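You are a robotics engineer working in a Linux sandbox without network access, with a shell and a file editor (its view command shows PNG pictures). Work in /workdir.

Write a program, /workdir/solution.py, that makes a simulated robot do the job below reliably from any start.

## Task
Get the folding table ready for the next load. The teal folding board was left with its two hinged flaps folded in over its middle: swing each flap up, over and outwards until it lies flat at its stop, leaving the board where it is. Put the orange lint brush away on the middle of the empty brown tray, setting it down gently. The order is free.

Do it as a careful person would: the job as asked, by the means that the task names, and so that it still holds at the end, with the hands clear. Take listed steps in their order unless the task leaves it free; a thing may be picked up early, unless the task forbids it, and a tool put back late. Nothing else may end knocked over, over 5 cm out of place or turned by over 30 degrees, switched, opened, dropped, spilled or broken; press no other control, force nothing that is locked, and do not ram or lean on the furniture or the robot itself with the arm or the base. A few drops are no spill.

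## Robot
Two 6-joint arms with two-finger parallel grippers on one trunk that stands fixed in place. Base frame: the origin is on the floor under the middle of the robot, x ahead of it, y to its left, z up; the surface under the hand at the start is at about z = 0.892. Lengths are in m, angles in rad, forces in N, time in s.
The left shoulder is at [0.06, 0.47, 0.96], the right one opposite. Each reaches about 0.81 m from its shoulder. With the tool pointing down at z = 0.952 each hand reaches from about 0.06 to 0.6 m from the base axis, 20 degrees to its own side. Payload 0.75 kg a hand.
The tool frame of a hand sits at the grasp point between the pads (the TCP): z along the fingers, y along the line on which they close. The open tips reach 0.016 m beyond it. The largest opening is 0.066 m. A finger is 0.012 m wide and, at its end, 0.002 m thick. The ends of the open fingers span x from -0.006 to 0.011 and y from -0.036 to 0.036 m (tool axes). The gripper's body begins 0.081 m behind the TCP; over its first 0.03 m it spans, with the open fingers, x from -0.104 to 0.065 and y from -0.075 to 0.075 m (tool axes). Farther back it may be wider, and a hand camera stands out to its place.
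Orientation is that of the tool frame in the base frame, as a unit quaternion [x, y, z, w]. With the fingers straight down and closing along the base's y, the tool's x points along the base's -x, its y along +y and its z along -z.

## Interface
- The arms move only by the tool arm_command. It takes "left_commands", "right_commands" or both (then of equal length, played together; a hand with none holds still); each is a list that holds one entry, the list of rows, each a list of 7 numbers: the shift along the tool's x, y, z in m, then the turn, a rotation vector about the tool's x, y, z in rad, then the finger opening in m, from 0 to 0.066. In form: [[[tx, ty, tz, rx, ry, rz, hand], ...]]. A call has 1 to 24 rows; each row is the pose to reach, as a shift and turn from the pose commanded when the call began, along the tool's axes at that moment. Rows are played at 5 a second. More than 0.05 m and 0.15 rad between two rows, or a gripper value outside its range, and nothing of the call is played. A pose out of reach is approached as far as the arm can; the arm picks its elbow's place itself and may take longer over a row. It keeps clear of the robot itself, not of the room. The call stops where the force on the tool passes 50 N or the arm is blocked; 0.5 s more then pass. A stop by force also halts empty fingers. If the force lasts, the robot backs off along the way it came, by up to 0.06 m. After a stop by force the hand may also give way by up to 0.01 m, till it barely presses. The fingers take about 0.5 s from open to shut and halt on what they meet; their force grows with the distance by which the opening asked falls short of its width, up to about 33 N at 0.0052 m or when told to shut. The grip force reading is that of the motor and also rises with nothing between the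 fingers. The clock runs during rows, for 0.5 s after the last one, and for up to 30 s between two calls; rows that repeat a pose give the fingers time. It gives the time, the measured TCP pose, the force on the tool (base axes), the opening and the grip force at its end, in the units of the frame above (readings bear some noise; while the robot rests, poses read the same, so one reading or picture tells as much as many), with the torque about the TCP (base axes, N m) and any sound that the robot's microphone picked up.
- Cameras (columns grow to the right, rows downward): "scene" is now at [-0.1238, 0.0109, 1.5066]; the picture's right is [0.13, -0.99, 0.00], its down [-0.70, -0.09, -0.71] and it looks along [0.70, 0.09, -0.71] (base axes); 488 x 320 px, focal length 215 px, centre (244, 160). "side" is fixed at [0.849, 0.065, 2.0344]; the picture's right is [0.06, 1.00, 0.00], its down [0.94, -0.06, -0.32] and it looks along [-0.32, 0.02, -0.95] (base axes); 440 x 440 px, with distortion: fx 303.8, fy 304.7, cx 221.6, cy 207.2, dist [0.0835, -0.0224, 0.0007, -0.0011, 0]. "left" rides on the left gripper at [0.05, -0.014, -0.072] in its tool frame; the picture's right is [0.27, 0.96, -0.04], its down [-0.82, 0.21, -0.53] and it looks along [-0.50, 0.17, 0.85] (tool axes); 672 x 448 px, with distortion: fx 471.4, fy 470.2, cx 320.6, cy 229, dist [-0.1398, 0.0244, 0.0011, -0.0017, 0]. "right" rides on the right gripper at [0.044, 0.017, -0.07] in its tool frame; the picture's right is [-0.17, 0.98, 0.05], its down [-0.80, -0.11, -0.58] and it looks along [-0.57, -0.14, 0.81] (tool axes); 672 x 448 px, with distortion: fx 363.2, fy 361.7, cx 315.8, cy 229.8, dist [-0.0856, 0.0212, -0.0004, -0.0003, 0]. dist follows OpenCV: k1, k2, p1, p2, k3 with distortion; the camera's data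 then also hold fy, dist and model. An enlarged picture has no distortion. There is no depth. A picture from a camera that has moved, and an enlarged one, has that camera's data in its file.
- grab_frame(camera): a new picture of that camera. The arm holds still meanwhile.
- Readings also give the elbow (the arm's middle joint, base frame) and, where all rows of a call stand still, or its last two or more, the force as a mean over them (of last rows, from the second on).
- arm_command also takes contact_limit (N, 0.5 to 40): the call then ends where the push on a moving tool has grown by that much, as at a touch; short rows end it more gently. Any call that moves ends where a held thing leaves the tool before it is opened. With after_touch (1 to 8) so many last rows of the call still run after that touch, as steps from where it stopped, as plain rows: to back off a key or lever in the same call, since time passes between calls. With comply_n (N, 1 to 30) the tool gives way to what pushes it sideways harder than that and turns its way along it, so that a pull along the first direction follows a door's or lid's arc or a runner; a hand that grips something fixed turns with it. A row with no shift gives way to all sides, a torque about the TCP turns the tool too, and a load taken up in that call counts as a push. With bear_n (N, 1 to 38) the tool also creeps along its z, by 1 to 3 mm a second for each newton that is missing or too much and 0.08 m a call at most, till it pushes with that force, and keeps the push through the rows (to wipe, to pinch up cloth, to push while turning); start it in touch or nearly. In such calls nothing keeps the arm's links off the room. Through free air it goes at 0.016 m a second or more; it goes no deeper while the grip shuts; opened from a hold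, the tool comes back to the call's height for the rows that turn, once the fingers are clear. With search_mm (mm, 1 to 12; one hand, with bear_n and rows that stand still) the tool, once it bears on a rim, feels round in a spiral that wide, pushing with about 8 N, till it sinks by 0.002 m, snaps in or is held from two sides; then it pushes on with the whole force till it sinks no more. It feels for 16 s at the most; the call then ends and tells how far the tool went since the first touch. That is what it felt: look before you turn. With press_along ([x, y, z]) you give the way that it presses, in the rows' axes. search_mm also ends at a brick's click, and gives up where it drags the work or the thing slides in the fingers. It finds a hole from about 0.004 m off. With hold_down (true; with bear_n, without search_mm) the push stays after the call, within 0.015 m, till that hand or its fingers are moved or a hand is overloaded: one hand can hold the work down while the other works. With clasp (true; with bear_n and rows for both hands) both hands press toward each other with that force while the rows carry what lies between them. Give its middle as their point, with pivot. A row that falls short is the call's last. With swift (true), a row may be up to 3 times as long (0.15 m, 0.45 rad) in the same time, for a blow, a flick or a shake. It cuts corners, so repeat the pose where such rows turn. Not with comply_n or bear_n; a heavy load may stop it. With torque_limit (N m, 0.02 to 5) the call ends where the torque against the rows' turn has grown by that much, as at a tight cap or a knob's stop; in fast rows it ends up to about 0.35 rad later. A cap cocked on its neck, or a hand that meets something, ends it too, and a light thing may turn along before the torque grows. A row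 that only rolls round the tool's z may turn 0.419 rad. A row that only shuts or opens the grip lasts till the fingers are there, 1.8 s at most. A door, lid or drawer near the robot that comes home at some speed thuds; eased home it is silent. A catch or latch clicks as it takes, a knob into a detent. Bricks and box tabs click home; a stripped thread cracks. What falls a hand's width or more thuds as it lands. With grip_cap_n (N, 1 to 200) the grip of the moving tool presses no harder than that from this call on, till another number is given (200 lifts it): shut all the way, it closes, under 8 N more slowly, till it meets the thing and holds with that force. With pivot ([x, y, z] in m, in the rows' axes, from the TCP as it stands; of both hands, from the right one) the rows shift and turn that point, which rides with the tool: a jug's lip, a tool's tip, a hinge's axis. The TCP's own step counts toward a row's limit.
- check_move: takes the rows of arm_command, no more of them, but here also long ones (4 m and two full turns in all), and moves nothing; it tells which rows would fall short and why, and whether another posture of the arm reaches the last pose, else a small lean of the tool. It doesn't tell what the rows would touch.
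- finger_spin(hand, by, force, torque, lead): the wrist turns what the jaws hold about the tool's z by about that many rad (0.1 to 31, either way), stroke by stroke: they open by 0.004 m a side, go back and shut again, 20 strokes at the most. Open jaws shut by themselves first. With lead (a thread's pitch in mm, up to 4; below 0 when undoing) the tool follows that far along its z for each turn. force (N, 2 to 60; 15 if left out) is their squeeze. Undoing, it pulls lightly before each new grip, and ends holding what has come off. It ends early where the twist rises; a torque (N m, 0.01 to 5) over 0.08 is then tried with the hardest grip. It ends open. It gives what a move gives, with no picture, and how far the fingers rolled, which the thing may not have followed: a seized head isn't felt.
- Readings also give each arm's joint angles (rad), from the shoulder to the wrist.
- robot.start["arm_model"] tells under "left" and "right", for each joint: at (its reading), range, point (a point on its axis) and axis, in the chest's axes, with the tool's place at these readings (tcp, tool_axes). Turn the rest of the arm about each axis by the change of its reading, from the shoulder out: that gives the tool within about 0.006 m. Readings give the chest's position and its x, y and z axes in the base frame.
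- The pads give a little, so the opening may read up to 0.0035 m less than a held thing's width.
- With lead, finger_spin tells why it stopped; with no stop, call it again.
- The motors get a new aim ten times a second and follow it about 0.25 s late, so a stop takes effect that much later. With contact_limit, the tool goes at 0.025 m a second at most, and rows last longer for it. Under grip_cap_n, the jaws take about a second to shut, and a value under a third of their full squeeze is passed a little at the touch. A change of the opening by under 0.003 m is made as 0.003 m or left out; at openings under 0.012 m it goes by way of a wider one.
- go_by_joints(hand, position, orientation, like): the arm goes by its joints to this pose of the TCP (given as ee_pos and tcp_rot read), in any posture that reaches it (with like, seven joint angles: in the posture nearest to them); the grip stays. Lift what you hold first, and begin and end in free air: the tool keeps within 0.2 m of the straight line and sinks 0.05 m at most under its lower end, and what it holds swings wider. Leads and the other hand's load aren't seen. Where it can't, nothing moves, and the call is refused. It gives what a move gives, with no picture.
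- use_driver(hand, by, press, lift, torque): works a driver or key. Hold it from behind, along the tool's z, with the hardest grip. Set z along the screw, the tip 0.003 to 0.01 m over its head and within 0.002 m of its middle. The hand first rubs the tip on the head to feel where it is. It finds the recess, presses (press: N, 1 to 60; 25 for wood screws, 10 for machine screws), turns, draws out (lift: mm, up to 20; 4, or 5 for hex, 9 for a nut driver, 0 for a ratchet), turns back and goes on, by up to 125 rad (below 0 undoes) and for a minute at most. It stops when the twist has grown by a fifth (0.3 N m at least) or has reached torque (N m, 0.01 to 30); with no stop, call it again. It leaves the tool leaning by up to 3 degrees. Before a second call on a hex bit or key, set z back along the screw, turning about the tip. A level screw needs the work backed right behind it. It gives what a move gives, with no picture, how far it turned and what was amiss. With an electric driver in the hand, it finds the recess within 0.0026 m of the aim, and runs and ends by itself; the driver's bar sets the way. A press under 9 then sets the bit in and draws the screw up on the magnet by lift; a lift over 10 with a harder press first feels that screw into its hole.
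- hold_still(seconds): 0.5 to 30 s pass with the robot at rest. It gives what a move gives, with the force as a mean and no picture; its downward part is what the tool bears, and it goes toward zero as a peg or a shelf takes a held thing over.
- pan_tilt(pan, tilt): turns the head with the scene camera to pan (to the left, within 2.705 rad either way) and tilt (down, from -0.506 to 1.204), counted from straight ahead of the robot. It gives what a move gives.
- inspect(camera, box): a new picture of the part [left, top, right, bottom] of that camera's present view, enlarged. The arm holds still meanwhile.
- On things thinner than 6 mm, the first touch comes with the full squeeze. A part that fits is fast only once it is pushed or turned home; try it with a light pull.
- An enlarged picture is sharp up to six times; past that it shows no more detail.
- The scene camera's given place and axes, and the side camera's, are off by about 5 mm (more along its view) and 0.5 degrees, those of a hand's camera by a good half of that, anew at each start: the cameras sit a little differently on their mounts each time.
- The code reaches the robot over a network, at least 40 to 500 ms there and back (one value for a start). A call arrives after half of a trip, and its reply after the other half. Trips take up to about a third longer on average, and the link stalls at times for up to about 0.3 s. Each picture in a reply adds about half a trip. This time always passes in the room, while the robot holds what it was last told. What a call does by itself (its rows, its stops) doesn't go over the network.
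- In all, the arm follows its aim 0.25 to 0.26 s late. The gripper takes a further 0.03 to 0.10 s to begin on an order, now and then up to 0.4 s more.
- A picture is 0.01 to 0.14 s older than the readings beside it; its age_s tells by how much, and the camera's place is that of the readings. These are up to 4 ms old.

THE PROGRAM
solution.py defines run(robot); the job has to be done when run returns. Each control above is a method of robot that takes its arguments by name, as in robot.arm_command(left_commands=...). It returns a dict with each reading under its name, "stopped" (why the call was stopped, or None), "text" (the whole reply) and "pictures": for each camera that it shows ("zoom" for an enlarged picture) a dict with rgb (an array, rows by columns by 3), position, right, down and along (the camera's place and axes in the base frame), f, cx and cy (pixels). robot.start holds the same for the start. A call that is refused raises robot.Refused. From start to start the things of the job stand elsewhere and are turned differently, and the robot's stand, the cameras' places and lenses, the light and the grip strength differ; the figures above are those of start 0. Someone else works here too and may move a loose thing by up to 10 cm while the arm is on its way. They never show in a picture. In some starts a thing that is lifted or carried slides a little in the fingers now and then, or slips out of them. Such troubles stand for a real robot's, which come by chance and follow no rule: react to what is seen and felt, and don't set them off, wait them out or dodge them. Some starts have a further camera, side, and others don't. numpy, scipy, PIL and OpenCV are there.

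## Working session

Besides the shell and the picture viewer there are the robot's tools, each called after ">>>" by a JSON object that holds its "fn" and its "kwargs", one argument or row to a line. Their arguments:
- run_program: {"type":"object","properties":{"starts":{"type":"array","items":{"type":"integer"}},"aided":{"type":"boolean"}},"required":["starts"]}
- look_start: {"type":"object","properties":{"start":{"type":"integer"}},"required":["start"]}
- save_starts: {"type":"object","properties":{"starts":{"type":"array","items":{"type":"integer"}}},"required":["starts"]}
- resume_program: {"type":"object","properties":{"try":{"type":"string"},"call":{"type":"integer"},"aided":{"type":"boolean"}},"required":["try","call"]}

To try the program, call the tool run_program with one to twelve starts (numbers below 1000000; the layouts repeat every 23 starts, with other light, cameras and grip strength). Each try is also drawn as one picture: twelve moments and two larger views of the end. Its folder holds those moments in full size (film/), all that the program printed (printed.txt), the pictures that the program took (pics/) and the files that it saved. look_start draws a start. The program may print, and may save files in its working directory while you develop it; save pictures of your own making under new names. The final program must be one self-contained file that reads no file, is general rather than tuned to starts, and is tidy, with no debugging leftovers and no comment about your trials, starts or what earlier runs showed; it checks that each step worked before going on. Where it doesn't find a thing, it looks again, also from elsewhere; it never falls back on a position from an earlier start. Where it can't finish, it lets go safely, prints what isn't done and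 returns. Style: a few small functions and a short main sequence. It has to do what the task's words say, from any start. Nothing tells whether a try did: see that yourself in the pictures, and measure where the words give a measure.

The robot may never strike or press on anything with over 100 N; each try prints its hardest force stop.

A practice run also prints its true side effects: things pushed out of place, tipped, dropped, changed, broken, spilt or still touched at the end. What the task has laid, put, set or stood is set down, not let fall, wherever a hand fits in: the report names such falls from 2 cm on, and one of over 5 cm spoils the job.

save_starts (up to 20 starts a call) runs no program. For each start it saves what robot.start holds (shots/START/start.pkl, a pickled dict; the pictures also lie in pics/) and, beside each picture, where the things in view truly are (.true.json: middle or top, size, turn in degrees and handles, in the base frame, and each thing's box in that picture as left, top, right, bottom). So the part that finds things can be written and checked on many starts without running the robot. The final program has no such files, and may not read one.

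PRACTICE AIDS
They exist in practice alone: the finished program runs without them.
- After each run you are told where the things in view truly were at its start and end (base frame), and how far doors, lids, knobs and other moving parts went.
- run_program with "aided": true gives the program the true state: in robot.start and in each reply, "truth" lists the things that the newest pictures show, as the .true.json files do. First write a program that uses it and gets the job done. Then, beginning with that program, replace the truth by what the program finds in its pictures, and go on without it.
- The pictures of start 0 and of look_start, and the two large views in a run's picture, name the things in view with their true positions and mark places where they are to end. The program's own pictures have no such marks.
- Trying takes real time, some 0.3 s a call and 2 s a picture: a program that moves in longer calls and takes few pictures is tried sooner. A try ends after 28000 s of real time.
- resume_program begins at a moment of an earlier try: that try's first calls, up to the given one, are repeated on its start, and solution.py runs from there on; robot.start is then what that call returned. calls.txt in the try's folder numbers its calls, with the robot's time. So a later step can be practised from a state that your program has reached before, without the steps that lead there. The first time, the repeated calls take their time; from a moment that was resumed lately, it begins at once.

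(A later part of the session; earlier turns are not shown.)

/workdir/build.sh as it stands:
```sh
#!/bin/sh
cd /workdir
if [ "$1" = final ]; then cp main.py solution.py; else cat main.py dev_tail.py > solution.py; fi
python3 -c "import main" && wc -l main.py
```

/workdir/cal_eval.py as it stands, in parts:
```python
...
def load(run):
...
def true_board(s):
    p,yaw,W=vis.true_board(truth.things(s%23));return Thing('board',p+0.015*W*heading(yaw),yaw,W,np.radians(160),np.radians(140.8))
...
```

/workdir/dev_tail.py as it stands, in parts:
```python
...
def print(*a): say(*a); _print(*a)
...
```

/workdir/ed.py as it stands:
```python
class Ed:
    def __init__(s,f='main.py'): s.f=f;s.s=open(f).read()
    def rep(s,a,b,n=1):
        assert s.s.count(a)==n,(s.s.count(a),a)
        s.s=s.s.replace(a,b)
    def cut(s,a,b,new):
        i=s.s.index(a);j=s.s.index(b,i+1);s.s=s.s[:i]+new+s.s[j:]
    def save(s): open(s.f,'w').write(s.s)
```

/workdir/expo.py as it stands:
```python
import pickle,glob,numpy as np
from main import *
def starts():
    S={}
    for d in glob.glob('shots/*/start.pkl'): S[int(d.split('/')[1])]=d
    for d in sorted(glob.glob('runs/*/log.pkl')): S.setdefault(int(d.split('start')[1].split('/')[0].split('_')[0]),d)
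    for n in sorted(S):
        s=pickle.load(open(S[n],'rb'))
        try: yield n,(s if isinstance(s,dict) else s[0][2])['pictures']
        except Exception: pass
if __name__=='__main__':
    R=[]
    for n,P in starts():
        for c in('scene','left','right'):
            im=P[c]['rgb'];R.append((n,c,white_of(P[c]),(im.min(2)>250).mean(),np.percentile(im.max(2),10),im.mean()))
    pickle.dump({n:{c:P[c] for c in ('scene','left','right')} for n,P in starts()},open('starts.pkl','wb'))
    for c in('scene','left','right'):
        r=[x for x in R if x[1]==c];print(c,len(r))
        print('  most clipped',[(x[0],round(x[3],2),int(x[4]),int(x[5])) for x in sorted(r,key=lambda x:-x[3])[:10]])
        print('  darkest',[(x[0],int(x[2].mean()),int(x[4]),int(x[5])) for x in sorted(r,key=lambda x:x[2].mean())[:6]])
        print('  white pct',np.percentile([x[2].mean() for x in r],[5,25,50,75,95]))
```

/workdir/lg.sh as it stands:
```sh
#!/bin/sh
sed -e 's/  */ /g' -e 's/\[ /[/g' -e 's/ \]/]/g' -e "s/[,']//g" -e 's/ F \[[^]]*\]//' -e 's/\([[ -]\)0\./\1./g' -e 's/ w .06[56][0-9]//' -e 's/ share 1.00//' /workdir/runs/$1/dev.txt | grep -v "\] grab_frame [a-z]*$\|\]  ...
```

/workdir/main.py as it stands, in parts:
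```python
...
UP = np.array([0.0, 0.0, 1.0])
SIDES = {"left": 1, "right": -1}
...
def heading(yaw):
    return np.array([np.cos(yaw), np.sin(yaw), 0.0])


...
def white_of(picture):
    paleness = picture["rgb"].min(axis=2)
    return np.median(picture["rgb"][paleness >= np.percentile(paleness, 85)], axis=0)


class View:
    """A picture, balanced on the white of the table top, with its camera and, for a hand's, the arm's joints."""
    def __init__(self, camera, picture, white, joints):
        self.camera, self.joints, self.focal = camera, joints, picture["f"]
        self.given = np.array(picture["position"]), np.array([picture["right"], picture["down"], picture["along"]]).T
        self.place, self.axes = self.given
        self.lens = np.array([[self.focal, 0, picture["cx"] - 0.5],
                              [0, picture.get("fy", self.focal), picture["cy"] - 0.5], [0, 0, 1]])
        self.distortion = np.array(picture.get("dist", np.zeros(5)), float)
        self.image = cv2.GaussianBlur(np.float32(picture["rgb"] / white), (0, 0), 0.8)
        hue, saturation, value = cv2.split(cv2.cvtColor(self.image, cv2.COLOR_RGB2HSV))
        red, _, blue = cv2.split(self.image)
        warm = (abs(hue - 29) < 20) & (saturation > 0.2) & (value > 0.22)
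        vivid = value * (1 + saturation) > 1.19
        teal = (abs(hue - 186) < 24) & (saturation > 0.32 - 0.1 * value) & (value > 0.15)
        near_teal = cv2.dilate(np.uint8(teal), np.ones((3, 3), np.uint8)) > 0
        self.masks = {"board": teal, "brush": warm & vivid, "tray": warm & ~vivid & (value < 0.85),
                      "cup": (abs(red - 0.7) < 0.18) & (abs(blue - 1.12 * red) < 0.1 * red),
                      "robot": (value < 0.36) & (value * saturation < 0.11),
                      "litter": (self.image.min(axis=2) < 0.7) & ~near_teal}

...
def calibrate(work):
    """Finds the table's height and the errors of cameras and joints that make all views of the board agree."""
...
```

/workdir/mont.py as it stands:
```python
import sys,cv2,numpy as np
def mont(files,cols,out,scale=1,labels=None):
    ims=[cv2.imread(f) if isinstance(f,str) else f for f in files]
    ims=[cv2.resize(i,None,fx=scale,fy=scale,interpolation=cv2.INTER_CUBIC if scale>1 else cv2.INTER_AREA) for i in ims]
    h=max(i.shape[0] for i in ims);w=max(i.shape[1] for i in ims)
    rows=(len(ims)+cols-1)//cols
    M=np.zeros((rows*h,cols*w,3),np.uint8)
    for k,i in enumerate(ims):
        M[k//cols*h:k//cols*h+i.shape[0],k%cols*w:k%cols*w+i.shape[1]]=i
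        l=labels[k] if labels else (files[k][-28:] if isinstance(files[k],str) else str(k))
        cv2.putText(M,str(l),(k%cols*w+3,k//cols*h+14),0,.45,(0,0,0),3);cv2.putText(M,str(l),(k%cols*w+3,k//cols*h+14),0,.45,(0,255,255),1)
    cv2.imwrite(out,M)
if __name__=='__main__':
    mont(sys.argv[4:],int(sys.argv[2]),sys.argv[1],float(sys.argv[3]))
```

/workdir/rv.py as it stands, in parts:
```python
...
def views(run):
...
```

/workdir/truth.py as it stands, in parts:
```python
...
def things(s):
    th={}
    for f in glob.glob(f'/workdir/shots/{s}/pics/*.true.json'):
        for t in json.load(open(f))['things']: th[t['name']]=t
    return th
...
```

>>> {"fn": "save_starts", "kwargs": {
  "starts": [874,875,876,877,878,879,880,881,882,883,884,885,886,887,888,889,890,891,892,893]
}}

```text
shots/874: start.pkl, pics/000_scene.true.json, pics/000_right.true.json, pics/000_left.true.json, pics/000_side.true.json
shots/875: start.pkl, pics/000_scene.true.json, pics/000_right.true.json, pics/000_left.true.json, pics/000_side.true.json
shots/876: start.pkl, pics/000_scene.true.json, pics/000_right.true.json, pics/000_left.true.json, pics/000_side.true.json
shots/877: start.pkl, pics/000_scene.true.json, pics/000_right.true.json, pics/000_left.true.json, pics/000_side.true.json
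shots/878: start.pkl, pics/000_scene.true.json, pics/000_right.true.json, pics/000_left.true.json, pics/000_side.true.json
shots/879: start.pkl, pics/000_scene.true.json, pics/000_right.true.json, pics/000_left.true.json, pics/000_side.true.json
shots/880: start.pkl, pics/000_scene.true.json, pics/000_right.true.json, pics/000_left.true.json, pics/000_side.true.json
shots/881: start.pkl, pics/000_scene.true.json, pics/000_right.true.json, pics/000_left.true.json, pics/000_side.true.json
shots/882: start.pkl, pics/000_scene.true.json, pics/000_right.true.json, pics/000_left.true.json, pics/000_side.true.json
shots/883: start.pkl, pics/000_scene.true.json, pics/000_right.true.json, pics/000_left.true.json, pics/000_side.true.json
shots/884: start.pkl, pics/000_scene.true.json, pics/000_right.true.json, pics/000_left.true.json, pics/000_side.true.json
shots/885: start.pkl, pics/000_scene.true.json, pics/000_right.true.json, pics/000_left.true.json, pics/000_side.true.json
shots/886: start.pkl, pics/000_scene.true.json, pics/000_right.true.json, pics/000_left.true.json, pics/000_side.true.json
shots/887: start.pkl, pics/000_scene.true.json, pics/000_right.true.json, pics/000_left.true.json, pics/000_side.true.json
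shots/888: start.pkl, pics/000_scene.true.json, pics/000_right.true.json, pics/000_left.true.json, pics/000_side.true.json
shots/889: start.pkl, pics/000_scene.true.json, pics/000_right.true.json, pics/000_left.true.json, pics/000_side.true.json
shots/890: start.pkl, pics/000_scene.true.json, pics/000_right.true.json, pics/000_left.true.json, pics/000_side.true.json
shots/891: start.pkl, pics/000_scene.true.json, pics/000_right.true.json, pics/000_left.true.json, pics/000_side.true.json
shots/892: start.pkl, pics/000_scene.true.json, pics/000_right.true.json, pics/000_left.true.json, pics/000_side.true.json
shots/893: start.pkl, pics/000_scene.true.json, pics/000_right.true.json, pics/000_left.true.json, pics/000_side.true.json
```

>>> {"fn": "save_starts", "kwargs": {
  "starts": [851,852,853,854,855,856,857,858,859,860,861,862,863,864,865,866,867,868,869,870]
}}

```text
shots/851: start.pkl, pics/000_scene.true.json, pics/000_right.true.json, pics/000_left.true.json, pics/000_side.true.json
shots/852: start.pkl, pics/000_scene.true.json, pics/000_right.true.json, pics/000_left.true.json, pics/000_side.true.json
shots/853: start.pkl, pics/000_scene.true.json, pics/000_right.true.json, pics/000_left.true.json, pics/000_side.true.json
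shots/854: start.pkl, pics/000_scene.true.json, pics/000_right.true.json, pics/000_left.true.json, pics/000_side.true.json
shots/855: start.pkl, pics/000_scene.true.json, pics/000_right.true.json, pics/000_left.true.json, pics/000_side.true.json
shots/856: start.pkl, pics/000_scene.true.json, pics/000_right.true.json, pics/000_left.true.json, pics/000_side.true.json
shots/857: start.pkl, pics/000_scene.true.json, pics/000_right.true.json, pics/000_left.true.json, pics/000_side.true.json
shots/858: start.pkl, pics/000_scene.true.json, pics/000_right.true.json, pics/000_left.true.json, pics/000_side.true.json
shots/859: start.pkl, pics/000_scene.true.json, pics/000_right.true.json, pics/000_left.true.json, pics/000_side.true.json
shots/860: start.pkl, pics/000_scene.true.json, pics/000_right.true.json, pics/000_left.true.json, pics/000_side.true.json
shots/861: start.pkl, pics/000_scene.true.json, pics/000_right.true.json, pics/000_left.true.json, pics/000_side.true.json
shots/862: start.pkl, pics/000_scene.true.json, pics/000_right.true.json, pics/000_left.true.json, pics/000_side.true.json
shots/863: start.pkl, pics/000_scene.true.json, pics/000_right.true.json, pics/000_left.true.json, pics/000_side.true.json
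shots/864: start.pkl, pics/000_scene.true.json, pics/000_right.true.json, pics/000_left.true.json, pics/000_side.true.json
shots/865: start.pkl, pics/000_scene.true.json, pics/000_right.true.json, pics/000_left.true.json, pics/000_side.true.json
shots/866: start.pkl, pics/000_scene.true.json, pics/000_right.true.json, pics/000_left.true.json, pics/000_side.true.json
shots/867: start.pkl, pics/000_scene.true.json, pics/000_right.true.json, pics/000_left.true.json, pics/000_side.true.json
shots/868: start.pkl, pics/000_scene.true.json, pics/000_right.true.json, pics/000_left.true.json, pics/000_side.true.json
shots/869: start.pkl, pics/000_scene.true.json, pics/000_right.true.json, pics/000_left.true.json, pics/000_side.true.json
shots/870: start.pkl, pics/000_scene.true.json, pics/000_right.true.json, pics/000_left.true.json, pics/000_side.true.json
```

```bash
cd /workdir && sed -i 's/round(x\[3\],2)/round(float(x[3]),2)/' expo.py && python3 expo.py
```

```text
scene 196
  most clipped [(948, 0.25, 81, 165), (966, 0.19, 59, 143), (59, 0.18, 69, 158), (851, 0.16, 60, 156), (864, 0.15, 66, 149), (60, 0.15, 58, 140), (946, 0.14, 85, 173), (977, 0.14, 63, 152), (76, 0.12, 65, 143), (878, 0.11, 53, 142)]
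  darkest [(903, 191, 57, 115), (852, 201, 41, 116), (1, 204, 38, 100), (83, 205, 26, 98), (957, 207, 32, 107), (33, 207, 32, 98)]
  white pct [212.83333333 225.33333333 234.83333333 244.08333333 254.66666667]
left 196
  most clipped [(856, 0.4, 27, 166), (35, 0.35, 22, 158), (32, 0.31, 26, 161), (973, 0.31, 22, 151), (47, 0.29, 32, 162), (864, 0.27, 31, 176), (78, 0.22, 31, 166), (86, 0.22, 34, 169), (980, 0.21, 23, 154), (979, 0.19, 33, 173)]
  darkest [(854, 185, 24, 101), (18, 198, 13, 116), (913, 199, 13, 110), (12, 201, 20, 129), (75, 201, 16, 106), (921, 202, 18, 123)]
  white pct [204.58333333 222.58333333 236.         247.08333333 254.75      ]
right 196
  most clipped [(887, 0.6, 33, 190), (897, 0.58, 30, 188), (81, 0.55, 69, 201), (928, 0.44, 25, 178), (914, 0.41, 27, 162), (856, 0.39, 31, 182), (979, 0.38, 30, 183), (946, 0.38, 25, 173), (978, 0.37, 22, 164), (55, 0.35, 23, 164)]
  darkest [(1, 190, 13, 105), (76, 193, 17, 127), (10, 194, 18, 124), (79, 196, 26, 128), (39, 197, 18, 123), (891, 202, 21, 134)]
  white pct [208.83333333 224.33333333 237.83333333 248.         255.        ]
```

```bash
cd /workdir && cat > ex2.py <<'E'
import pickle,sys,numpy as np,cv2
from main import *
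from mont import mont
S=pickle.load(open('starts.pkl','rb'));ims=[];lab=[]
for a in sys.argv[3:]:
    n,c=int(a[1:].rstrip('m')),dict(s='scene',l='left',r='right')[a[0]];p=S[n][c]
    ims.append(cv2.resize(p['rgb'][:,:,::-1],(672,448)));lab.append(a)
    if a.endswith('m'):
        v=View(c,p,white_of(p),None);ims.append(cv2.resize(np.uint8(np.dstack([v.masks['robot']|v.masks['board'],v.masks['tray']|v.masks['board'],v.masks['brush']]))*255,(672,448)));lab.append('')
mont(ims,int(sys.argv[2]),'v/p.png',float(sys.argv[1]),lab)
E
python3 ex2.py 0.5 4 s948m s946m s903m s81m r887m r897m r81m l81m
python3 - <<'E'
import pickle,numpy as np
S=pickle.load(open('/workdir/starts.pkl','rb'))
for c in('left','right'):
    d=sorted([(int(np.percentile(S[n][c]['rgb'].max(2),15)),n) for n in S]);print(c,d[:4],d[len(d)//2],d[-10:])
E
```

```text
left [(15, 890), (17, 18), (17, 858), (17, 876)] (29, 28) [(37, 893), (38, 34), (38, 47), (38, 869), (38, 979), (39, 864), (40, 86), (41, 79), (41, 932), (43, 981)]
right [(16, 1), (18, 926), (20, 7), (20, 42)] (31, 975) [(43, 933), (44, 69), (44, 924), (45, 936), (47, 41), (47, 907), (48, 882), (48, 938), (49, 865), (81, 81)]
```

View /workdir/v/p.png

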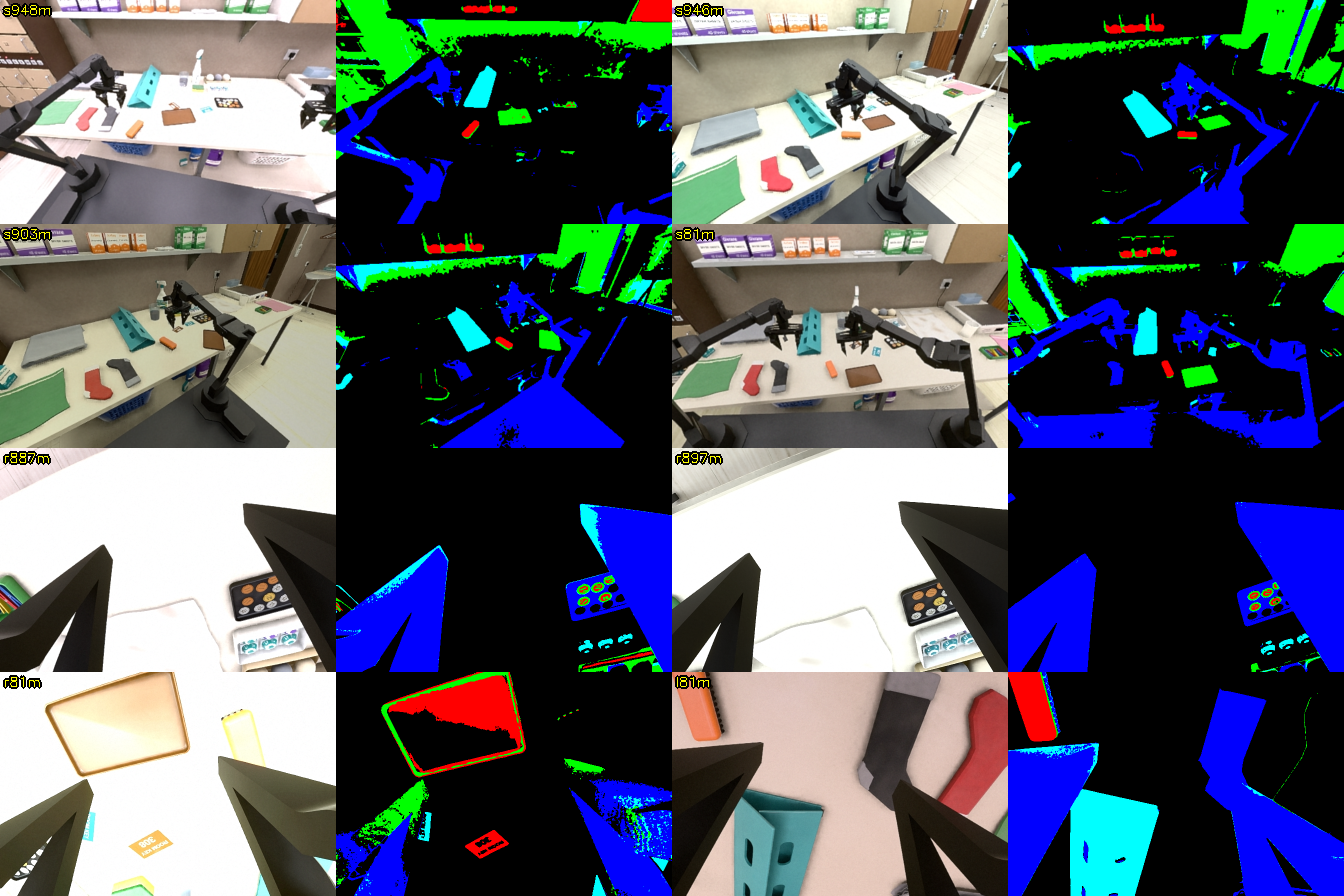

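```bash
cd /workdir && cat > ex3.py <<'E'
import glob,numpy as np,sys
from multiprocessing import Pool
from rv import *
def f(run):
    V,M,T=views(run);o=[]
    for c in SIDES:
        g=[np.percentile(v.image.max(2),10) for v in V.values() if v.camera==c]
        if g:o.append((round(float(max(g)),2),round(float(min(g)),2),run,c))
    return o
if __name__=='__main__':
    R=sorted(sum(Pool(4).map(f,[d[5:] for d in glob.glob('runs/02[0-7]*')]),[]))
    print(len(R),R[0],R[len(R)//2]);print(*R[-8:],sep='\n')
E
python3 ex3.py; cat cal_eval.py | head -40
```

```text
118 (0.07, 0.05, '020_start38', 'left') (0.12, 0.08, '021_start28', 'right')
(0.15, 0.11, '020_start26', 'right')
(0.16, 0.09, '026_start73', 'right')
(0.16, 0.1, '020_start24', 'right')
(0.16, 0.1, '024_start53', 'right')
(0.17, 0.09, '025_start53', 'right')
(0.17, 0.1, '023_start53', 'right')
(0.2, 0.11, '027_start86', 'right')
(0.33, 0.24, '027_start81', 'right')
import pickle,sys,numpy as np,cv2,main,truth,vis
from main import *
from mont import mont
np.set_printoptions(precision=1,suppress=True,linewidth=220,floatmode='fixed')
def load(run):
    L=pickle.load(open('runs/%s/log.pkl'%run,'rb'))
    class R: start=L[0][2]
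    w=Workplace(R);views=[];board=None
    for k,kw,r in L:
        if k=='cal': break
        if k=='match' and r['name']=='board': board=Thing(**r)
        if k in('grab_frame','inspect'):
            setattr(R,k,staticmethod(lambda **kw:r))
            for a in w.arms.values():
                if a.side+'_joint angles' in r: a.read(r)
            views.append(w.view(kw['camera'],kw.get('box')))
        elif k in('arm_command','go_by_joints'):
            for a in w.arms.values(): a.read(r)
    return w,board,views[-7:]
def true_board(s):
    p,yaw,W=vis.true_board(truth.things(s%23));return Thing('board',p+0.015*W*heading(yaw),yaw,W,np.radians(160),np.radians(140.8))
def cal(board,views,spread):
    for v in views: v.correct(np.zeros(len(DOUBTS[v.camera])))
    slips={'scene':np.zeros(3),'left':camera_slip(views[1:4]),'right':camera_slip(views[4:])}
    outlines=[outline_near(v.correct(np.zeros(len(DOUBTS[v.camera]))),board) for v in views]
    def unpack(change):
        errors = dict(zip(DOUBTS, np.split(change[7:], [6, 15])))
        return board.changed(change[:7]), {name: np.r_[by[:3] + slips[name], by[3:]] for name, by in errors.items()}
    def misses(change):
        thing, errors = unpack(change);parts = thing.parts()
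        return np.hstack([view.correct(errors[view.camera]).misses(parts, rays) for view, rays in zip(views, outlines)])
    change,cost,share=fit(misses,np.hstack([spread,*DOUBTS.values()]));misses(change)
    return (*unpack(change),cost,outlines)
def draw(v,thing,rays):
    im=np.uint8(np.clip(v.image*220,0,255))[:,:,::-1].copy()
    px=cv2.projectPoints(np.c_[rays,np.ones(len(rays))],np.zeros(3),np.zeros(3),v.lens,v.distortion)[0][:,0]
    for p,m in zip(px,v.misses(thing.parts(),rays)): cv2.circle(im,tuple(np.int32(p).tolist()),2,(0,160,0) if abs(m)<1 else (0,200,255) if abs(m)<3 else (0,0,255),-1)
    return im
if __name__=='__main__':
  ims=[]
```

```bash
cd /workdir && python3 - <<'E'
from ed import Ed
e=Ed('main.py')
e.rep('''        warm = (abs(hue - 29) < 20) & (saturation > 0.2) & (value > 0.22)
''','''        # Overexposure shows on the black fingers; it turns orange toward yellow and makes teal pale.
        glare = max(np.percentile(value, 10) / 0.165, 1) if camera in SIDES else 1
        warm = (abs(hue - 29 * glare) < 20) & (saturation > 0.2) & (value > 0.22)
''')
e.rep("(saturation > 0.32 - 0.1 * value)","(glare * saturation > 0.32 - 0.1 * value)")
e.rep("(value < 0.36) & (value * saturation < 0.11),","(value < 0.36 * glare) & (value * saturation < 0.11 * glare),")
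e.save()
E
python3 rv.py 0.45 4 027_start81:20m,22m,34m,48m,55m,70m
cat > t_recal.py <<'E'
import sys,pickle,numpy as np,main,vis,truth
from rv import *
np.set_printoptions(precision=1,suppress=True,linewidth=200)
for run in sys.argv[1:]:
    V,M,T=views(run);L=pickle.load(open('runs/%s/log.pkl'%run,'rb'))
    N=sorted(V);i=[k for k,n in enumerate(N) if V[n].camera=='left'][0];vs=[V[n] for n in N[i-1:i+6]]
    board=M[N[i-2]][-1][1]
    class A:
        move=rest=staticmethod(lambda *a,**k:None)
    class W:
        arms={'left':A(),'right':A()};find=staticmethod(lambda n:board);it=iter(vs);overview=V[N[0]]
        def view(*a): return next(W.it)
    w=W();calibrate(w);old=[(kw,r) for k,kw,r in L if k=='cal'][0]
    p,yaw,Wd=vis.true_board(truth.things(int(run.split('start')[1])%23));p=p+0.015*Wd*heading(yaw)
    print(run,'old',(old[1]['place']-p)*1e3,'new',(w.known['board'].place-p)*1e3,w.errors['right']*1e3)
E
python3 t_recal.py 027_start81 027_start86 026_start73
```

```text
Traceback (most recent call last):
  File "/workdir/t_recal.py", line 13, in <module>
    w=W();calibrate(w);old=[(kw,r) for k,kw,r in L if k=='cal'][0]
          ~~~~~~~~~^^^
  File "/workdir/main.py", line 745, in calibrate
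    work.known["board"], work.errors = unpack(change)
    ^^^^^^^^^^
AttributeError: 'W' object has no attribute 'known'
```

```bash
cd /workdir && sed -i 's/;it=iter(vs)/;known={};it=iter(vs)/' t_recal.py && python3 t_recal.py 027_start81 027_start86 026_start73
```

```text
027_start81 old [-3.8  7.9  0.5] new [-6.4 -0.   1.3] [   3.6    1.2   -1.5    0.4    1.5    0.2    5.8   23.6 -100.5]
027_start86 old [-2.9 -1.3 -1.8] new [-2.9 -1.3 -1.8] [ 1.7  2.1  2.9 -9.9 -1.5  0.8 21.6 22.3  1.4]
026_start73 old [-4.1  0.7  0.8] new [-4.1  0.7  0.8] [-2.4  2.1  1.5 -9.5 -1.1  1.5 19.2 21.7 13.4]
```

View /workdir/v/p.png

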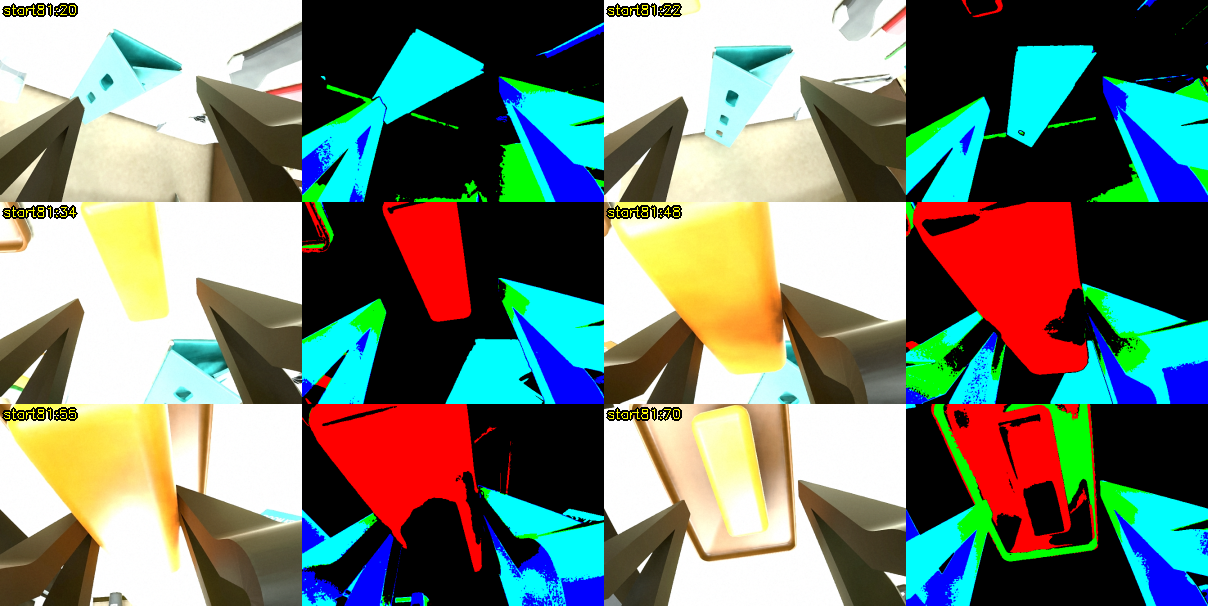

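```bash
cd /workdir && ./build.sh
```

```text
939 main.py
```

>>> {"fn": "run_program", "kwargs": {
  "starts": [81,948,966,903,897,854,856],
  "aided": true
}}

```text
start 81: the program ran to its end; ended at 232 s after 106 calls; force stops 0; side effects: none; picture: runs/034_start81/film.png
truly, at the start (base frame, m): folding board right flap middle [0.765, 0.163, 0.871], turned to 140.8 degrees (shut 0.0, open 160.0); folding board left flap middle [0.76, 0.222, 0.856], turned to 160.0 degrees (shut 0.0, open 160.0); lint brush middle [0.408, 0.037, 0.837], turned -159.0 degrees; amenity tray middle [0.369, -0.138, 0.827], turned -80.0 degrees; sock pair middle [0.385, 0.323, 0.829]; sock pair middle [0.378, 0.463, 0.829]; room key card middle [0.615, -0.123, 0.821], turned -57.0 degrees; room key card middle [0.553, -0.253, 0.821], turned -20.0 degrees; dosing cup middle [0.703, -0.014, 0.851], turned 136.0 degrees
truly, at the end (base frame, m): folding board right flap middle [0.776, 0.072, 0.824], turned to -0.0 degrees (shut 0.0, open 160.0); folding board left flap middle [0.759, 0.333, 0.824], turned to -0.0 degrees (shut 0.0, open 160.0); lint brush middle [0.372, -0.133, 0.84], turned 100.0 degrees; amenity tray middle [0.37, -0.138, 0.827], turned -80.0 degrees; sock pair middle [0.378, 0.463, 0.829]; sock pair middle [0.385, 0.323, 0.829]
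truly, parts that move: folding board right flap turns from 0 (shut) to 160 (open) degrees: 140.8 at the start, -0 to 140.8 on the way, -0 at the end; folding board left flap turns from 0 (shut) to 160 (open) degrees: 160 at the start, -0 to 160 on the way, -0 at the end

start 948: the program ran to its end; ended at 214 s after 112 calls; force stops 0; side effects: none; picture: runs/034_start948/film.png
truly, at the start (base frame, m): folding board right flap middle [0.846, 0.353, 0.971], turned to 140.8 degrees (shut 0.0, open 160.0); folding board left flap middle [0.838, 0.426, 0.952], turned to 160.0 degrees (shut 0.0, open 160.0); lint brush middle [0.345, 0.308, 0.928], turned 165.0 degrees; amenity tray middle [0.518, 0.067, 0.916], turned -71.0 degrees; sock pair middle [0.414, 0.523, 0.918]; sock pair middle [0.401, 0.679, 0.918]
truly, at the end (base frame, m): folding board right flap middle [0.861, 0.231, 0.912], turned to -0.0 degrees (shut 0.0, open 160.0); folding board left flap middle [0.821, 0.554, 0.912], turned to -0.0 degrees (shut 0.0, open 160.0); lint brush middle [0.508, 0.074, 0.932], turned 121.0 degrees; amenity tray middle [0.51, 0.068, 0.916], turned -68.0 degrees; sock pair middle [0.396, 0.511, 0.918]; sock pair middle [0.401, 0.679, 0.918]
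truly, parts that move: folding board right flap turns from 0 (shut) to 160 (open) degrees: 140.8 at the start, -0 to 140.8 on the way, -0 at the end; folding board left flap turns from 0 (shut) to 160 (open) degrees: 160 at the start, -0 to 160 on the way, -0 at the end
Trouble: the brush is no longer where it was.
   [86] t=153.4 arm_command ['heard: thud']
   [104] t=206.4 arm_command ['heard: thud']

start 966: the program ran to its end; ended at 255 s after 126 calls; force stops 0; side effects: none; picture: runs/034_start966/film.png
truly, at the start (base frame, m): folding board right flap middle [0.839, 0.339, 0.948], turned to 140.8 degrees (shut 0.0, open 160.0); folding board left flap middle [0.837, 0.404, 0.931], turned to 160.0 degrees (shut 0.0, open 160.0); lint brush middle [0.512, 0.216, 0.911], turned -95.0 degrees; amenity tray middle [0.409, -0.02, 0.899], turned 145.0 degrees; sock pair middle [0.435, 0.536, 0.901]; sock pair middle [0.436, 0.688, 0.901]; room key card middle [0.615, 0.12, 0.892], turned -113.0 degrees; laundry token middle [0.64, -0.359, 0.897], turned 103.0 degrees
truly, at the end (base frame, m): folding board right flap middle [0.844, 0.23, 0.895], turned to -0.0 degrees (shut 0.0, open 160.0); folding board left flap middle [0.832, 0.521, 0.895], turned to -0.0 degrees (shut 0.0, open 160.0); lint brush middle [0.408, -0.023, 0.916], turned 146.0 degrees; amenity tray middle [0.409, -0.02, 0.899], turned 145.0 degrees; sock pair middle [0.43, 0.536, 0.901]; sock pair middle [0.436, 0.688, 0.901]
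truly, parts that move: folding board right flap turns from 0 (shut) to 160 (open) degrees: 140.8 at the start, -0 to 140.8 on the way, -0 at the end; folding board left flap turns from 0 (shut) to 160 (open) degrees: 160 at the start, -0 to 160 on the way, -0 at the end
Trouble: the brush is no longer where it was.
   [100] t=194.7 arm_command ['heard: thud']
   [118] t=247.6 arm_command ['heard: thud']

start 903: the program ran to its end; ended at 187 s after 112 calls; force stops 0; side effects: none; picture: runs/034_start903/film.png
truly, at the start (base frame, m): folding board right flap middle [0.835, -0.374, 0.97], turned to 140.8 degrees (shut 0.0, open 160.0); folding board left flap middle [0.838, -0.303, 0.952], turned to 160.0 degrees (shut 0.0, open 160.0); lint brush middle [0.49, -0.473, 0.928], turned -168.0 degrees; amenity tray middle [0.355, -0.79, 0.916], turned 134.0 degrees; face cloth middle [0.501, 0.279, 0.911], its own corners [[0.658, 0.145, 0.911], [0.638, 0.42, 0.911], [0.358, 0.405, 0.913], [0.378, 0.13, 0.911]], 100% lying open; sock pair middle [0.437, -0.143, 0.918]; room key card middle [0.618, -0.66, 0.909], turned -77.0 degrees
truly, at the end (base frame, m): folding board right flap middle [0.831, -0.489, 0.912], turned to -0.0 degrees (shut 0.0, open 160.0); folding board left flap middle [0.844, -0.173, 0.912], turned to -0.0 degrees (shut 0.0, open 160.0); lint brush middle [0.357, -0.792, 0.933], turned 134.0 degrees; amenity tray middle [0.355, -0.79, 0.916], turned 134.0 degrees; face cloth middle [0.501, 0.279, 0.911], its own corners [[0.658, 0.145, 0.911], [0.638, 0.42, 0.911], [0.358, 0.405, 0.913], [0.378, 0.13, 0.911]], 100% lying open
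truly, parts that move: folding board right flap turns from 0 (shut) to 160 (open) degrees: 140.8 at the start, -0 to 140.8 on the way, -0 at the end; folding board left flap turns from 0 (shut) to 160 (open) degrees: 160 at the start, -0 to 160 on the way, -0 at the end
Trouble: the brush is no longer where it was.
   [104] t=179.9 arm_command ['heard: thud']

start 897: the program ran to its end; ended at 248 s after 125 calls; force stops 0; side effects: folder was pushed out of place; picture: runs/034_start897/film.png
truly, at the start (base frame, m): folding board right flap middle [0.839, 0.339, 0.948], turned to 140.8 degrees (shut 0.0, open 160.0); folding board left flap middle [0.837, 0.405, 0.931], turned to 160.0 degrees (shut 0.0, open 160.0); lint brush middle [0.512, 0.216, 0.911], turned -95.0 degrees; amenity tray middle [0.409, -0.02, 0.899], turned 145.0 degrees; sock pair middle [0.435, 0.536, 0.901]; laundry token middle [0.64, -0.359, 0.897], turned 103.0 degrees
truly, at the end (base frame, m): folding board right flap middle [0.876, 0.328, 0.895], turned to -0.0 degrees (shut 0.0, open 160.0); folding board left flap middle [0.82, 0.614, 0.896], turned to 0.3 degrees (shut 0.0, open 160.0); lint brush middle [0.406, -0.018, 0.916], turned -35.0 degrees; amenity tray middle [0.409, -0.02, 0.899], turned 145.0 degrees; sock pair middle [0.427, 0.535, 0.901]; sock pair middle [0.436, 0.688, 0.901]
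truly, parts that move: folding board right flap turns from 0 (shut) to 160 (open) degrees: 140.8 at the start, -0 to 140.8 on the way, -0 at the end; folding board left flap turns from 0 (shut) to 160 (open) degrees: 160 at the start, 0.2 to 160 on the way, 0.3 at the end
   [90] t=168.8 arm_command ['heard: thud']
   [117] t=240.2 arm_command ['heard: thud']

start 854: the program ran to its end; ended at 200 s after 103 calls; force stops 0; side effects: none; picture: runs/034_start854/film.png
truly, at the start (base frame, m): folding board right flap middle [0.804, -0.463, 0.985], turned to 140.8 degrees (shut 0.0, open 160.0); folding board left flap middle [0.809, -0.391, 0.967], turned to 160.0 degrees (shut 0.0, open 160.0); lint brush middle [0.406, -0.514, 0.941], turned -128.0 degrees; amenity tray middle [0.416, -0.763, 0.93], turned -104.0 degrees; sock pair middle [0.411, -0.217, 0.933]; sock pair middle [0.428, -0.061, 0.933]; face cloth middle [0.49, 0.205, 0.926], its own corners [[0.643, 0.065, 0.926], [0.632, 0.342, 0.926], [0.35, 0.337, 0.929], [0.361, 0.06, 0.926]], 100% lying open
truly, at the end (base frame, m): folding board right flap middle [0.792, -0.575, 0.927], turned to -0.0 degrees (shut 0.0, open 160.0); folding board left flap middle [0.822, -0.257, 0.927], turned to -0.0 degrees (shut 0.0, open 160.0); lint brush middle [0.419, -0.77, 0.945], turned -104.0 degrees; amenity tray middle [0.416, -0.764, 0.93], turned -104.0 degrees; sock pair middle [0.394, -0.233, 0.933]
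truly, parts that move: folding board right flap turns from 0 (shut) to 160 (open) degrees: 140.8 at the start, -0 to 140.8 on the way, -0 at the end; folding board left flap turns from 0 (shut) to 160 (open) degrees: 160 at the start, -0 to 160 on the way, -0 at the end
   [95] t=191.6 arm_command ['heard: thud']

start 856: the program ran to its end; ended at 205 s after 104 calls; force stops 0; side effects: none; picture: runs/034_start856/film.png
truly, at the start (base frame, m): folding board right flap middle [0.846, 0.353, 0.971], turned to 140.8 degrees (shut 0.0, open 160.0); folding board left flap middle [0.838, 0.426, 0.952], turned to 160.0 degrees (shut 0.0, open 160.0); lint brush middle [0.345, 0.308, 0.928], turned 165.0 degrees; amenity tray middle [0.518, 0.067, 0.916], turned -71.0 degrees; sock pair middle [0.414, 0.523, 0.918]
truly, at the end (base frame, m): folding board right flap middle [0.863, 0.231, 0.912], turned to -0.0 degrees (shut 0.0, open 160.0); folding board left flap middle [0.822, 0.554, 0.912], turned to -0.0 degrees (shut 0.0, open 160.0); lint brush middle [0.503, 0.077, 0.932], turned 122.0 degrees; amenity tray middle [0.505, 0.072, 0.916], turned -66.0 degrees; sock pair middle [0.4, 0.511, 0.918]; sock pair middle [0.401, 0.679, 0.918]
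truly, parts that move: folding board right flap turns from 0 (shut) to 160 (open) degrees: 140.8 at the start, -0 to 140.8 on the way, -0 at the end; folding board left flap turns from 0 (shut) to 160 (open) degrees: 160 at the start, -0 to 160 on the way, -0 at the end
   [78] t=142.2 arm_command ['heard: thud']
   [96] t=197.0 arm_command ['heard: thud']
```

```bash
cd /workdir && python3 sm.py 034 | cut -c1-240; ./lg.sh 034_start897 | cut -c1-230 | sed -n '/^CAL/p;/\[5[5-9]\]/,$p' | head -90
```

```text
034_start81 F35 cal ['1.00'] board [6. 4.] -1.1deg brush [2. 5.] | r:l+1/e:5.3 l:l-1/e:8.2 | tr | fails 1 
034_start854 F30 cal ['0.97'] board [1. 5.] -1.0deg brush [ 3. -6.] sock:23mm/0 | r:r+1/e:3.7 l:r-1/E:5.8 | tr | fails 1 [('tray', 0.69)]
034_start856 F38 cal ['0.99'] board [ 2. -3.] 1.0deg brush [-2.  5.] tray:14mm/5 sock:18mm/0 | r:l+1/E:6.1 l:l-1/E:6.3 | tl | fails 1 [('tray', 0.79), ('tray', 0.76)]
034_start897 F38 cal ['0.99'] board [10. 93.] 9.7deg brush [-3.  2.] sock:8mm/0 cup:14mm/6 pod:61mm/0 | r:l+1/e:3.4 l:l-1/e:5.4 l:l-1/e:2.4 | tl | fails 1 
034_start903 F34 cal ['0.98'] board [0. 1.] 0.3deg brush [ 2. -2.] sock:19mm/0 beaker:6mm/-3 | r:r+1/e:3.8 l:r-1/e:5.6 | tr tr | fails 1 
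034_start948 F38 cal ['0.99'] board [ 0. -3.] 1.0deg brush [-2.  6.] tray:8mm/3 sock:22mm/0 | r:l+1/E:6.1 l:l-1/E:6.4 | tl tl | fails 1 [('board', 0.77)]
034_start966 F37 cal ['0.99'] board [ 0. -3.] 0.7deg brush [-1. -3.] sock:5mm/0 cup:17mm/8 beaker:3mm/-1 | r:l+1/e:3.3 l:l-1/e:5.8 | tl tl | fails 1 
CAL board [.5883 .3692 .8911] yaw .6 size .1671 flaps 160.9 141.0 cost 28.8 share .99 {scene: array([.1 -2.6 -7.  -2.9 -2.  14.2]) left: array([-7.9 1.4 2.  -14.5 -.2 4.  19.5 -39.9 27.3]) right: array([-2.4 -1.8 4.7 -13.7 -1.2 .1
 [55] t=92 l [.37 .03 1.092] err [-.8 .2 -1.1]
 match tray [.4122 -.021 .8911] yaw -35.3 size .2157 cost .2
 match tray [.412 -.0212 .8911] yaw -35.2 size .2172 cost 4.6 share .98
 match failed: the brush is not where it was expected
 match brush [.4167 -.0202 .8911] yaw -36.5 size .1241 cost .1
 match brush [.4124 -.0197 .8911] yaw -36.3 size .1289 cost 2.9
 match board [.5909 .3676 .8911] yaw .7 size .1667 flaps 160.9 141.7 cost .2
 match board [.5883 .369 .8911] yaw .7 size .1669 flaps 161.2 140.5 cost 2.1
PLAN nudge cup [.7416 .1513 .8911] yaw .0 size .0488 intr .0168 left [.7405 .2084 .9395] [.7395 .1824 .9395] len .011 [-2. 126. -90.] [[-.4975 1.0476 .5269 .5481 .7575 -2.2717]]
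 [66] t=110 l [.676 .211 1.087] err [-1.5 -1.1 .8] w .0000
 [67] t=113 l [.7 .21 .969] err [-.7 -.2 1.4] w .0000
 [68] t=116 l [.741 .208 .94] err [-.6 .2 .2] w .0000
 [69] t=120 l [.74 .182 .94] err [-.2 .3 .5] w .0000 (dosing ([.741 .142 .93] 120.0 0))
 [70] t=121 l [.741 .208 .94] err [.2 -.1 -1.4] w .0000
ROOM False cup [.7416 .1513 .8911] yaw .0 size .0488 intr .0168
 [71] t=125 l [.651 .233 1.095] err [.4 -1.2 -.8]
 match board [.591 .3676 .8911] yaw .7 size .1667 flaps 161.1 141.5 cost .2
 match board [.5883 .3691 .8911] yaw .7 size .1669 flaps 161.3 140.5 cost 2.1
ROOM True cup [.7443 .1371 .8911] yaw .0 size .0488 intr .0025
 match board [.591 .3676 .8911] yaw .7 size .1667 flaps 161.2 141.5 cost .2
 match board [.5883 .369 .8911] yaw .7 size .1669 flaps 161.4 140.5 cost 2.1
PLAN swing right l+1/e:3.4 l+1/E:3.8 l+1/s:5.5 l+1/^:1.5 yaw/dip -87/40 -81/52 -47/69 11/63 34/46 34/46 34/46 open 56 tips [4. . .]
 [79] t=143 l [.594 .439 1.107] err [-1.3 .8 -1.2]
 [80] t=145 l [.6 .441 1.061] err [.1 1.3 -2.3]
 match board [.5905 .3674 .8911] yaw .7 size .1667 flaps 161.3 141.3 cost .2
 match board [.5883 .3691 .8911] yaw .7 size .1669 flaps 161.7 140.4 cost 2.1
 [83] t=149 l [.603 .395 1.002] err [. 1.6 -4.] w .0294
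 [84] t=151 l [.604 .373 .984] err [-. .8 -2.4] w .0294
 [85] t=154 l [.615 .339 1.007] err [-.4 .9 -5.6] w .0175 (right (125.6 [.84 .295]))
 [86] t=157 l [.611 .28 1.028] err [.1 1.3 -1.] w .0205 (right (94.2 [.84 .295]))
 [87] t=160 l [.609 .225 .993] err [-.4 -1.4 -.2] w .0264 (right (55.0 [.84 .295]))
 [88] t=163 l [.606 .192 .946] err [-.4 -2.6 1.2] w .0386 (right (21.3 [.838 .298])) (left (160.0 [.836 .464]))
 [89] t=165 l [.611 .193 .923] err [-1.1 -4.7 .4] w .0551 (right (6.1 [.837 .305])) (left (160.0 [.84 .471]))
 [90] t=168.8 arm_command [heard: thud]
 [90] t=169 l [.585 .176 .923] err [.9 2.4 .3] w .0551 (right (-.0 [.836 .305])) (left (160.0 [.839 .471]))
 [91] t=172 l [.521 .186 1.075] err [-.9 -.6 -2.2]
 match board [.5905 .3883 .8911] yaw -1.5 size .1639 flaps 155.5 -.8 cost 3.2
 match board [.588 .3891 .8911] yaw -1.5 size .1663 flaps 159.7 -.5 cost 15.7 share .94
PLAN swing left l-1/e:5.4 l-1/E:5.8 l-1/s:6.9 l+1/e:9.2 yaw/dip 76/34 76/29 65/57 24/69 -27/63 -39/46 -27/46 -27/46 open 53 tips [. . 5.]
 [96] t=190 l [.567 .303 1.057] err [.3 -.3 -.5]
 [97] t=192 l [.579 .295 1.013] err [-. -1.3 -2.6]
 match board [.5897 .3889 .8911] yaw -1.4 size .1646 flaps 159.6 -.7 cost .7
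 match board [.5875 .3892 .8911] yaw -1.6 size .1664 flaps 159.5 -.4 cost 10.5 share .96
 [100] t=196 l [.595 .341 .96] err [.2 -.4 -3.8] w .0360
 [101] t=198 l [.602 .368 .95] err [.1 -.8 -3.7] w .0360
 [102] t=202 l [.614 .392 .98] err [1. -2.3 -4.8] w .0175 (right (-.0 [.837 .306])) (left (146.0 [.841 .472]))
 [103] t=205 l [.612 .438 1.017] err [.5 -.7 -3.8] w .0175 (right (-.0 [.837 .308])) (left (115.9 [.841 .473]))
 [104] t=208 l [.613 .498 1.009] err [.7 .5 -.9] w .0234 (left (86.0 [.841 .473]))
 [105] t=212 l [.611 .546 .979] err [.2 1.9 .2] w .0297 (right (-.0 [.837 .306])) (left (45.6 [.84 .472]))
 [106] t=215 l [.61 .567 .927] err [-1. 1.4 -2.] w .0472 (right (0.0 [.865 .395])) (left (27.0 [.832 .557]))
 [107] t=217 l [.612 .565 .922] err [.8 2.5 .2] w .0535 (right (-.0 [.864 .392])) (left (23.0 [.83 .554]))
 [108] t=220 l [.587 .579 .927] err [.4 -.8 -2.8] w .0531 (left (12.2 [.83 .554]))
 [109] t=223 l [.502 .573 1.046] err [-.6 1.6 -1.9] (left (7.7 [.831 .555]))
 match board [.6058 .4209 .8911] yaw 10.9 size .1669 flaps 4.7 -.6 cost 2.6
 match board [.6032 .4182 .8911] yaw 10.9 size .1660 flaps 7.9 -1.4 cost 4.0
PLAN swing left l-1/e:2.4 l-1/E:3.0 l+1/e:3.8 l+1/E:3.8 yaw/dip -22/46 -34/46 -34/46 open 64 tips [. . 4.]
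 [114] t=236 l [.59 .594 1.02] err [-.8 .2 .1] w .0571
 [115] t=238 l [.59 .594 .96] err [-.4 .7 .7] w .0571
 [116] t=239 l [.59 .594 .943] err [-.2 1.2 -.1] w .0571
 [117] t=240.2 arm_command [heard: thud]
 [117] t=240 l [.59 .594 .926] err [.7 1.5 3.4] w .0568 (right (-.0 [.864 .389])) (left (0.2 [.832 .552]))
 [118] t=243 l [.503 .585 1.051] err [. .8 -.6] w .0640 (right (-.0 [.864 .39])) (left (0.3 [.832 .552]))
 match board [.6043 .4197 .8911] yaw 10.5 size .1664 flaps -1.7 -.4 cost 1.1
 match board [.6026 .4185 .8911] yaw 10.5 size .1667 flaps -.6 -.7 cost 4.1
 match tray [.4122 -.021 .8911] yaw -35.3 size .2156 cost .2
 match tray [.412 -.0213 .8911] yaw -35.2 size .2172 cost 4.6 share .98
 match brush [.4115 -.0199 .8955] yaw -36.1 size .1261 cost .1
 match brush [.4083 -.0195 .8955] yaw -36.2 size .1283 cost 3.5
```

```bash
cd /workdir && ls runs/034_start897 runs/034_start897/film; grep -n "\[10[2-9]\]\|\[8[7-9]\]" runs/034_start897/dev.txt | sed 's/(.*//' ; sed -n '104,108p' runs/034_start897/calls.txt | cut -c1-200; cat res.py; python3 - <<'E'
import pickle,numpy as np
from main import *
L=pickle.load(open('runs/034_start897/log.pkl','rb'));n=0
for k,kw,r in L:
    if k in('arm_command','grab_frame','inspect','go_by_joints','pan_tilt','hold_still'):
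        n+=1
        if 104<=n<=108:
            v=Rotation.from_quat(r['left_tcp_rot']).apply(UP)
            print(n,len(kw['left_commands'][0]),list(r['pictures']),np.degrees([np.arctan2(v[1],v[0]),np.arcsin(-v[2])]).round(),r['left_ft_torque'],r['left_grasp_force'],r['left_joint angles'])
E
```

```text
runs/034_start897:
calls.txt
dev.txt
film
film.png
log.pkl
pics
printed.txt
solution.py

runs/034_start897/film:
00_0s.png
01_22s.png
02_48s.png
03_61s.png
04_81s.png
05_95s.png
06_110s.png
07_130s.png
08_163s.png
09_192s.png
10_238s.png
11_248s.png
106:   [87] t=160 l [0.609 0.225 0.993] err [-0.4 -1.4 -0.2] w 0.0264 F [-22.  15.  -7.] 
107:   [88] t=163 l [0.606 0.192 0.946] err [-0.4 -2.6  1.2] w 0.0386 F [-12.  11.  -0.] 
108:   [89] t=165 l [0.611 0.193 0.923] err [-1.1 -4.7  0.4] w 0.0551 F [-6.  1.  3.] 
125:   [102] t=202 l [0.614 0.392 0.98 ] err [ 1.  -2.3 -4.8] w 0.0175 F [ 2. -1. -8.] 
126:   [103] t=205 l [0.612 0.438 1.017] err [ 0.5 -0.7 -3.8] w 0.0175 F [29. -7.  5.] 
127:   [104] t=208 l [0.613 0.498 1.009] err [ 0.7  0.5 -0.9] w 0.0234 F [26.  1.  6.] 
128:   [105] t=212 l [0.611 0.546 0.979] err [0.2 1.9 0.2] w 0.0297 F [1. 0. 4.] 
129:   [106] t=215 l [0.61  0.567 0.927] err [-1.   1.4 -2. ] w 0.0472 F [16.  9. -3.] 
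130:   [107] t=217 l [0.612 0.565 0.922] err [0.8 2.5 0.2] w 0.0535 F [11.  8. -2.] 
131:   [108] t=220 l [0.587 0.579 0.927] err [ 0.4 -0.8 -2.8] w 0.0531 F [17.  6. -6.] 
132:   [109] t=223 l [0.502 0.573 1.046] err [-0.6  1.6 -1.9] w 0.0660 F [14.  7.  1.] 
104 208.3 s arm_command
105 211.5 s arm_command
106 214.8 s arm_command
107 216.6 s arm_command
108 220.4 s arm_command
# res.py RUN 'code run with work': dev build that resumes with that run's calibration
import pickle,sys,numpy as np,subprocess
L=pickle.load(open('runs/%s/log.pkl'%sys.argv[1],'rb'));_,err,b=[e for e in L if e[0]=='cal'][-1]
subprocess.run(['./build.sh'])
body='\n'.join('    '+l for l in sys.argv[2].split('\n'))
open('solution.py','a').write(f'''
def _run(robot):
    robot.start = dict(robot.hold_still(seconds=0.5)); robot.start['pictures'] = {{c: list(robot.grab_frame(camera=c)['pictures'].values())[0] for c in DOUBTS}}
    work = Workplace(robot); work.errors = {{k: np.array(v) for k, v in {({k:v.tolist() for k,v in err.items()})}.items()}}
    work.known['board'] = Thing('board', np.array({b['place'].tolist()}), {b['yaw']}, {b['size']}); work.table = work.known['board'].place[2]; LOG.append(('cal', work.errors, work.known['board'].__dict__))
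    for s, a in work.arms.items(): a.offsets = work.errors[s][3:]; a.command = np.r_[REST, OPEN]; a.resting = True
{body}
''')
104 14 [] [ 5. 71.] [0.06, 0.37, 0.02] 0.0 [-0.056, 0.443, 0.0, 1.162, -0.01, 1.204, 0.038]
105 13 [] [-37.  58.] [0.0, 0.26, -0.14] 0.0 [-0.304, 0.464, 0.0, 1.283, 0.511, 1.105, -0.208]
106 13 [] [-37.  45.] [-0.1, 0.16, -0.34] 0.2 [-0.401, 0.504, 0.0, 1.494, 0.883, 0.908, -0.229]
107 6 [] [-30.  45.] [-0.14, 0.15, -0.31] 0.5 [-0.377, 0.48, 0.0, 1.545, 0.89, 0.794, 0.183]
108 16 [] [-31.  45.] [0.15, -0.1, 0.18] 0.4 [-0.422, 0.424, 0.0, 1.63, 0.915, 0.819, 0.129]
```

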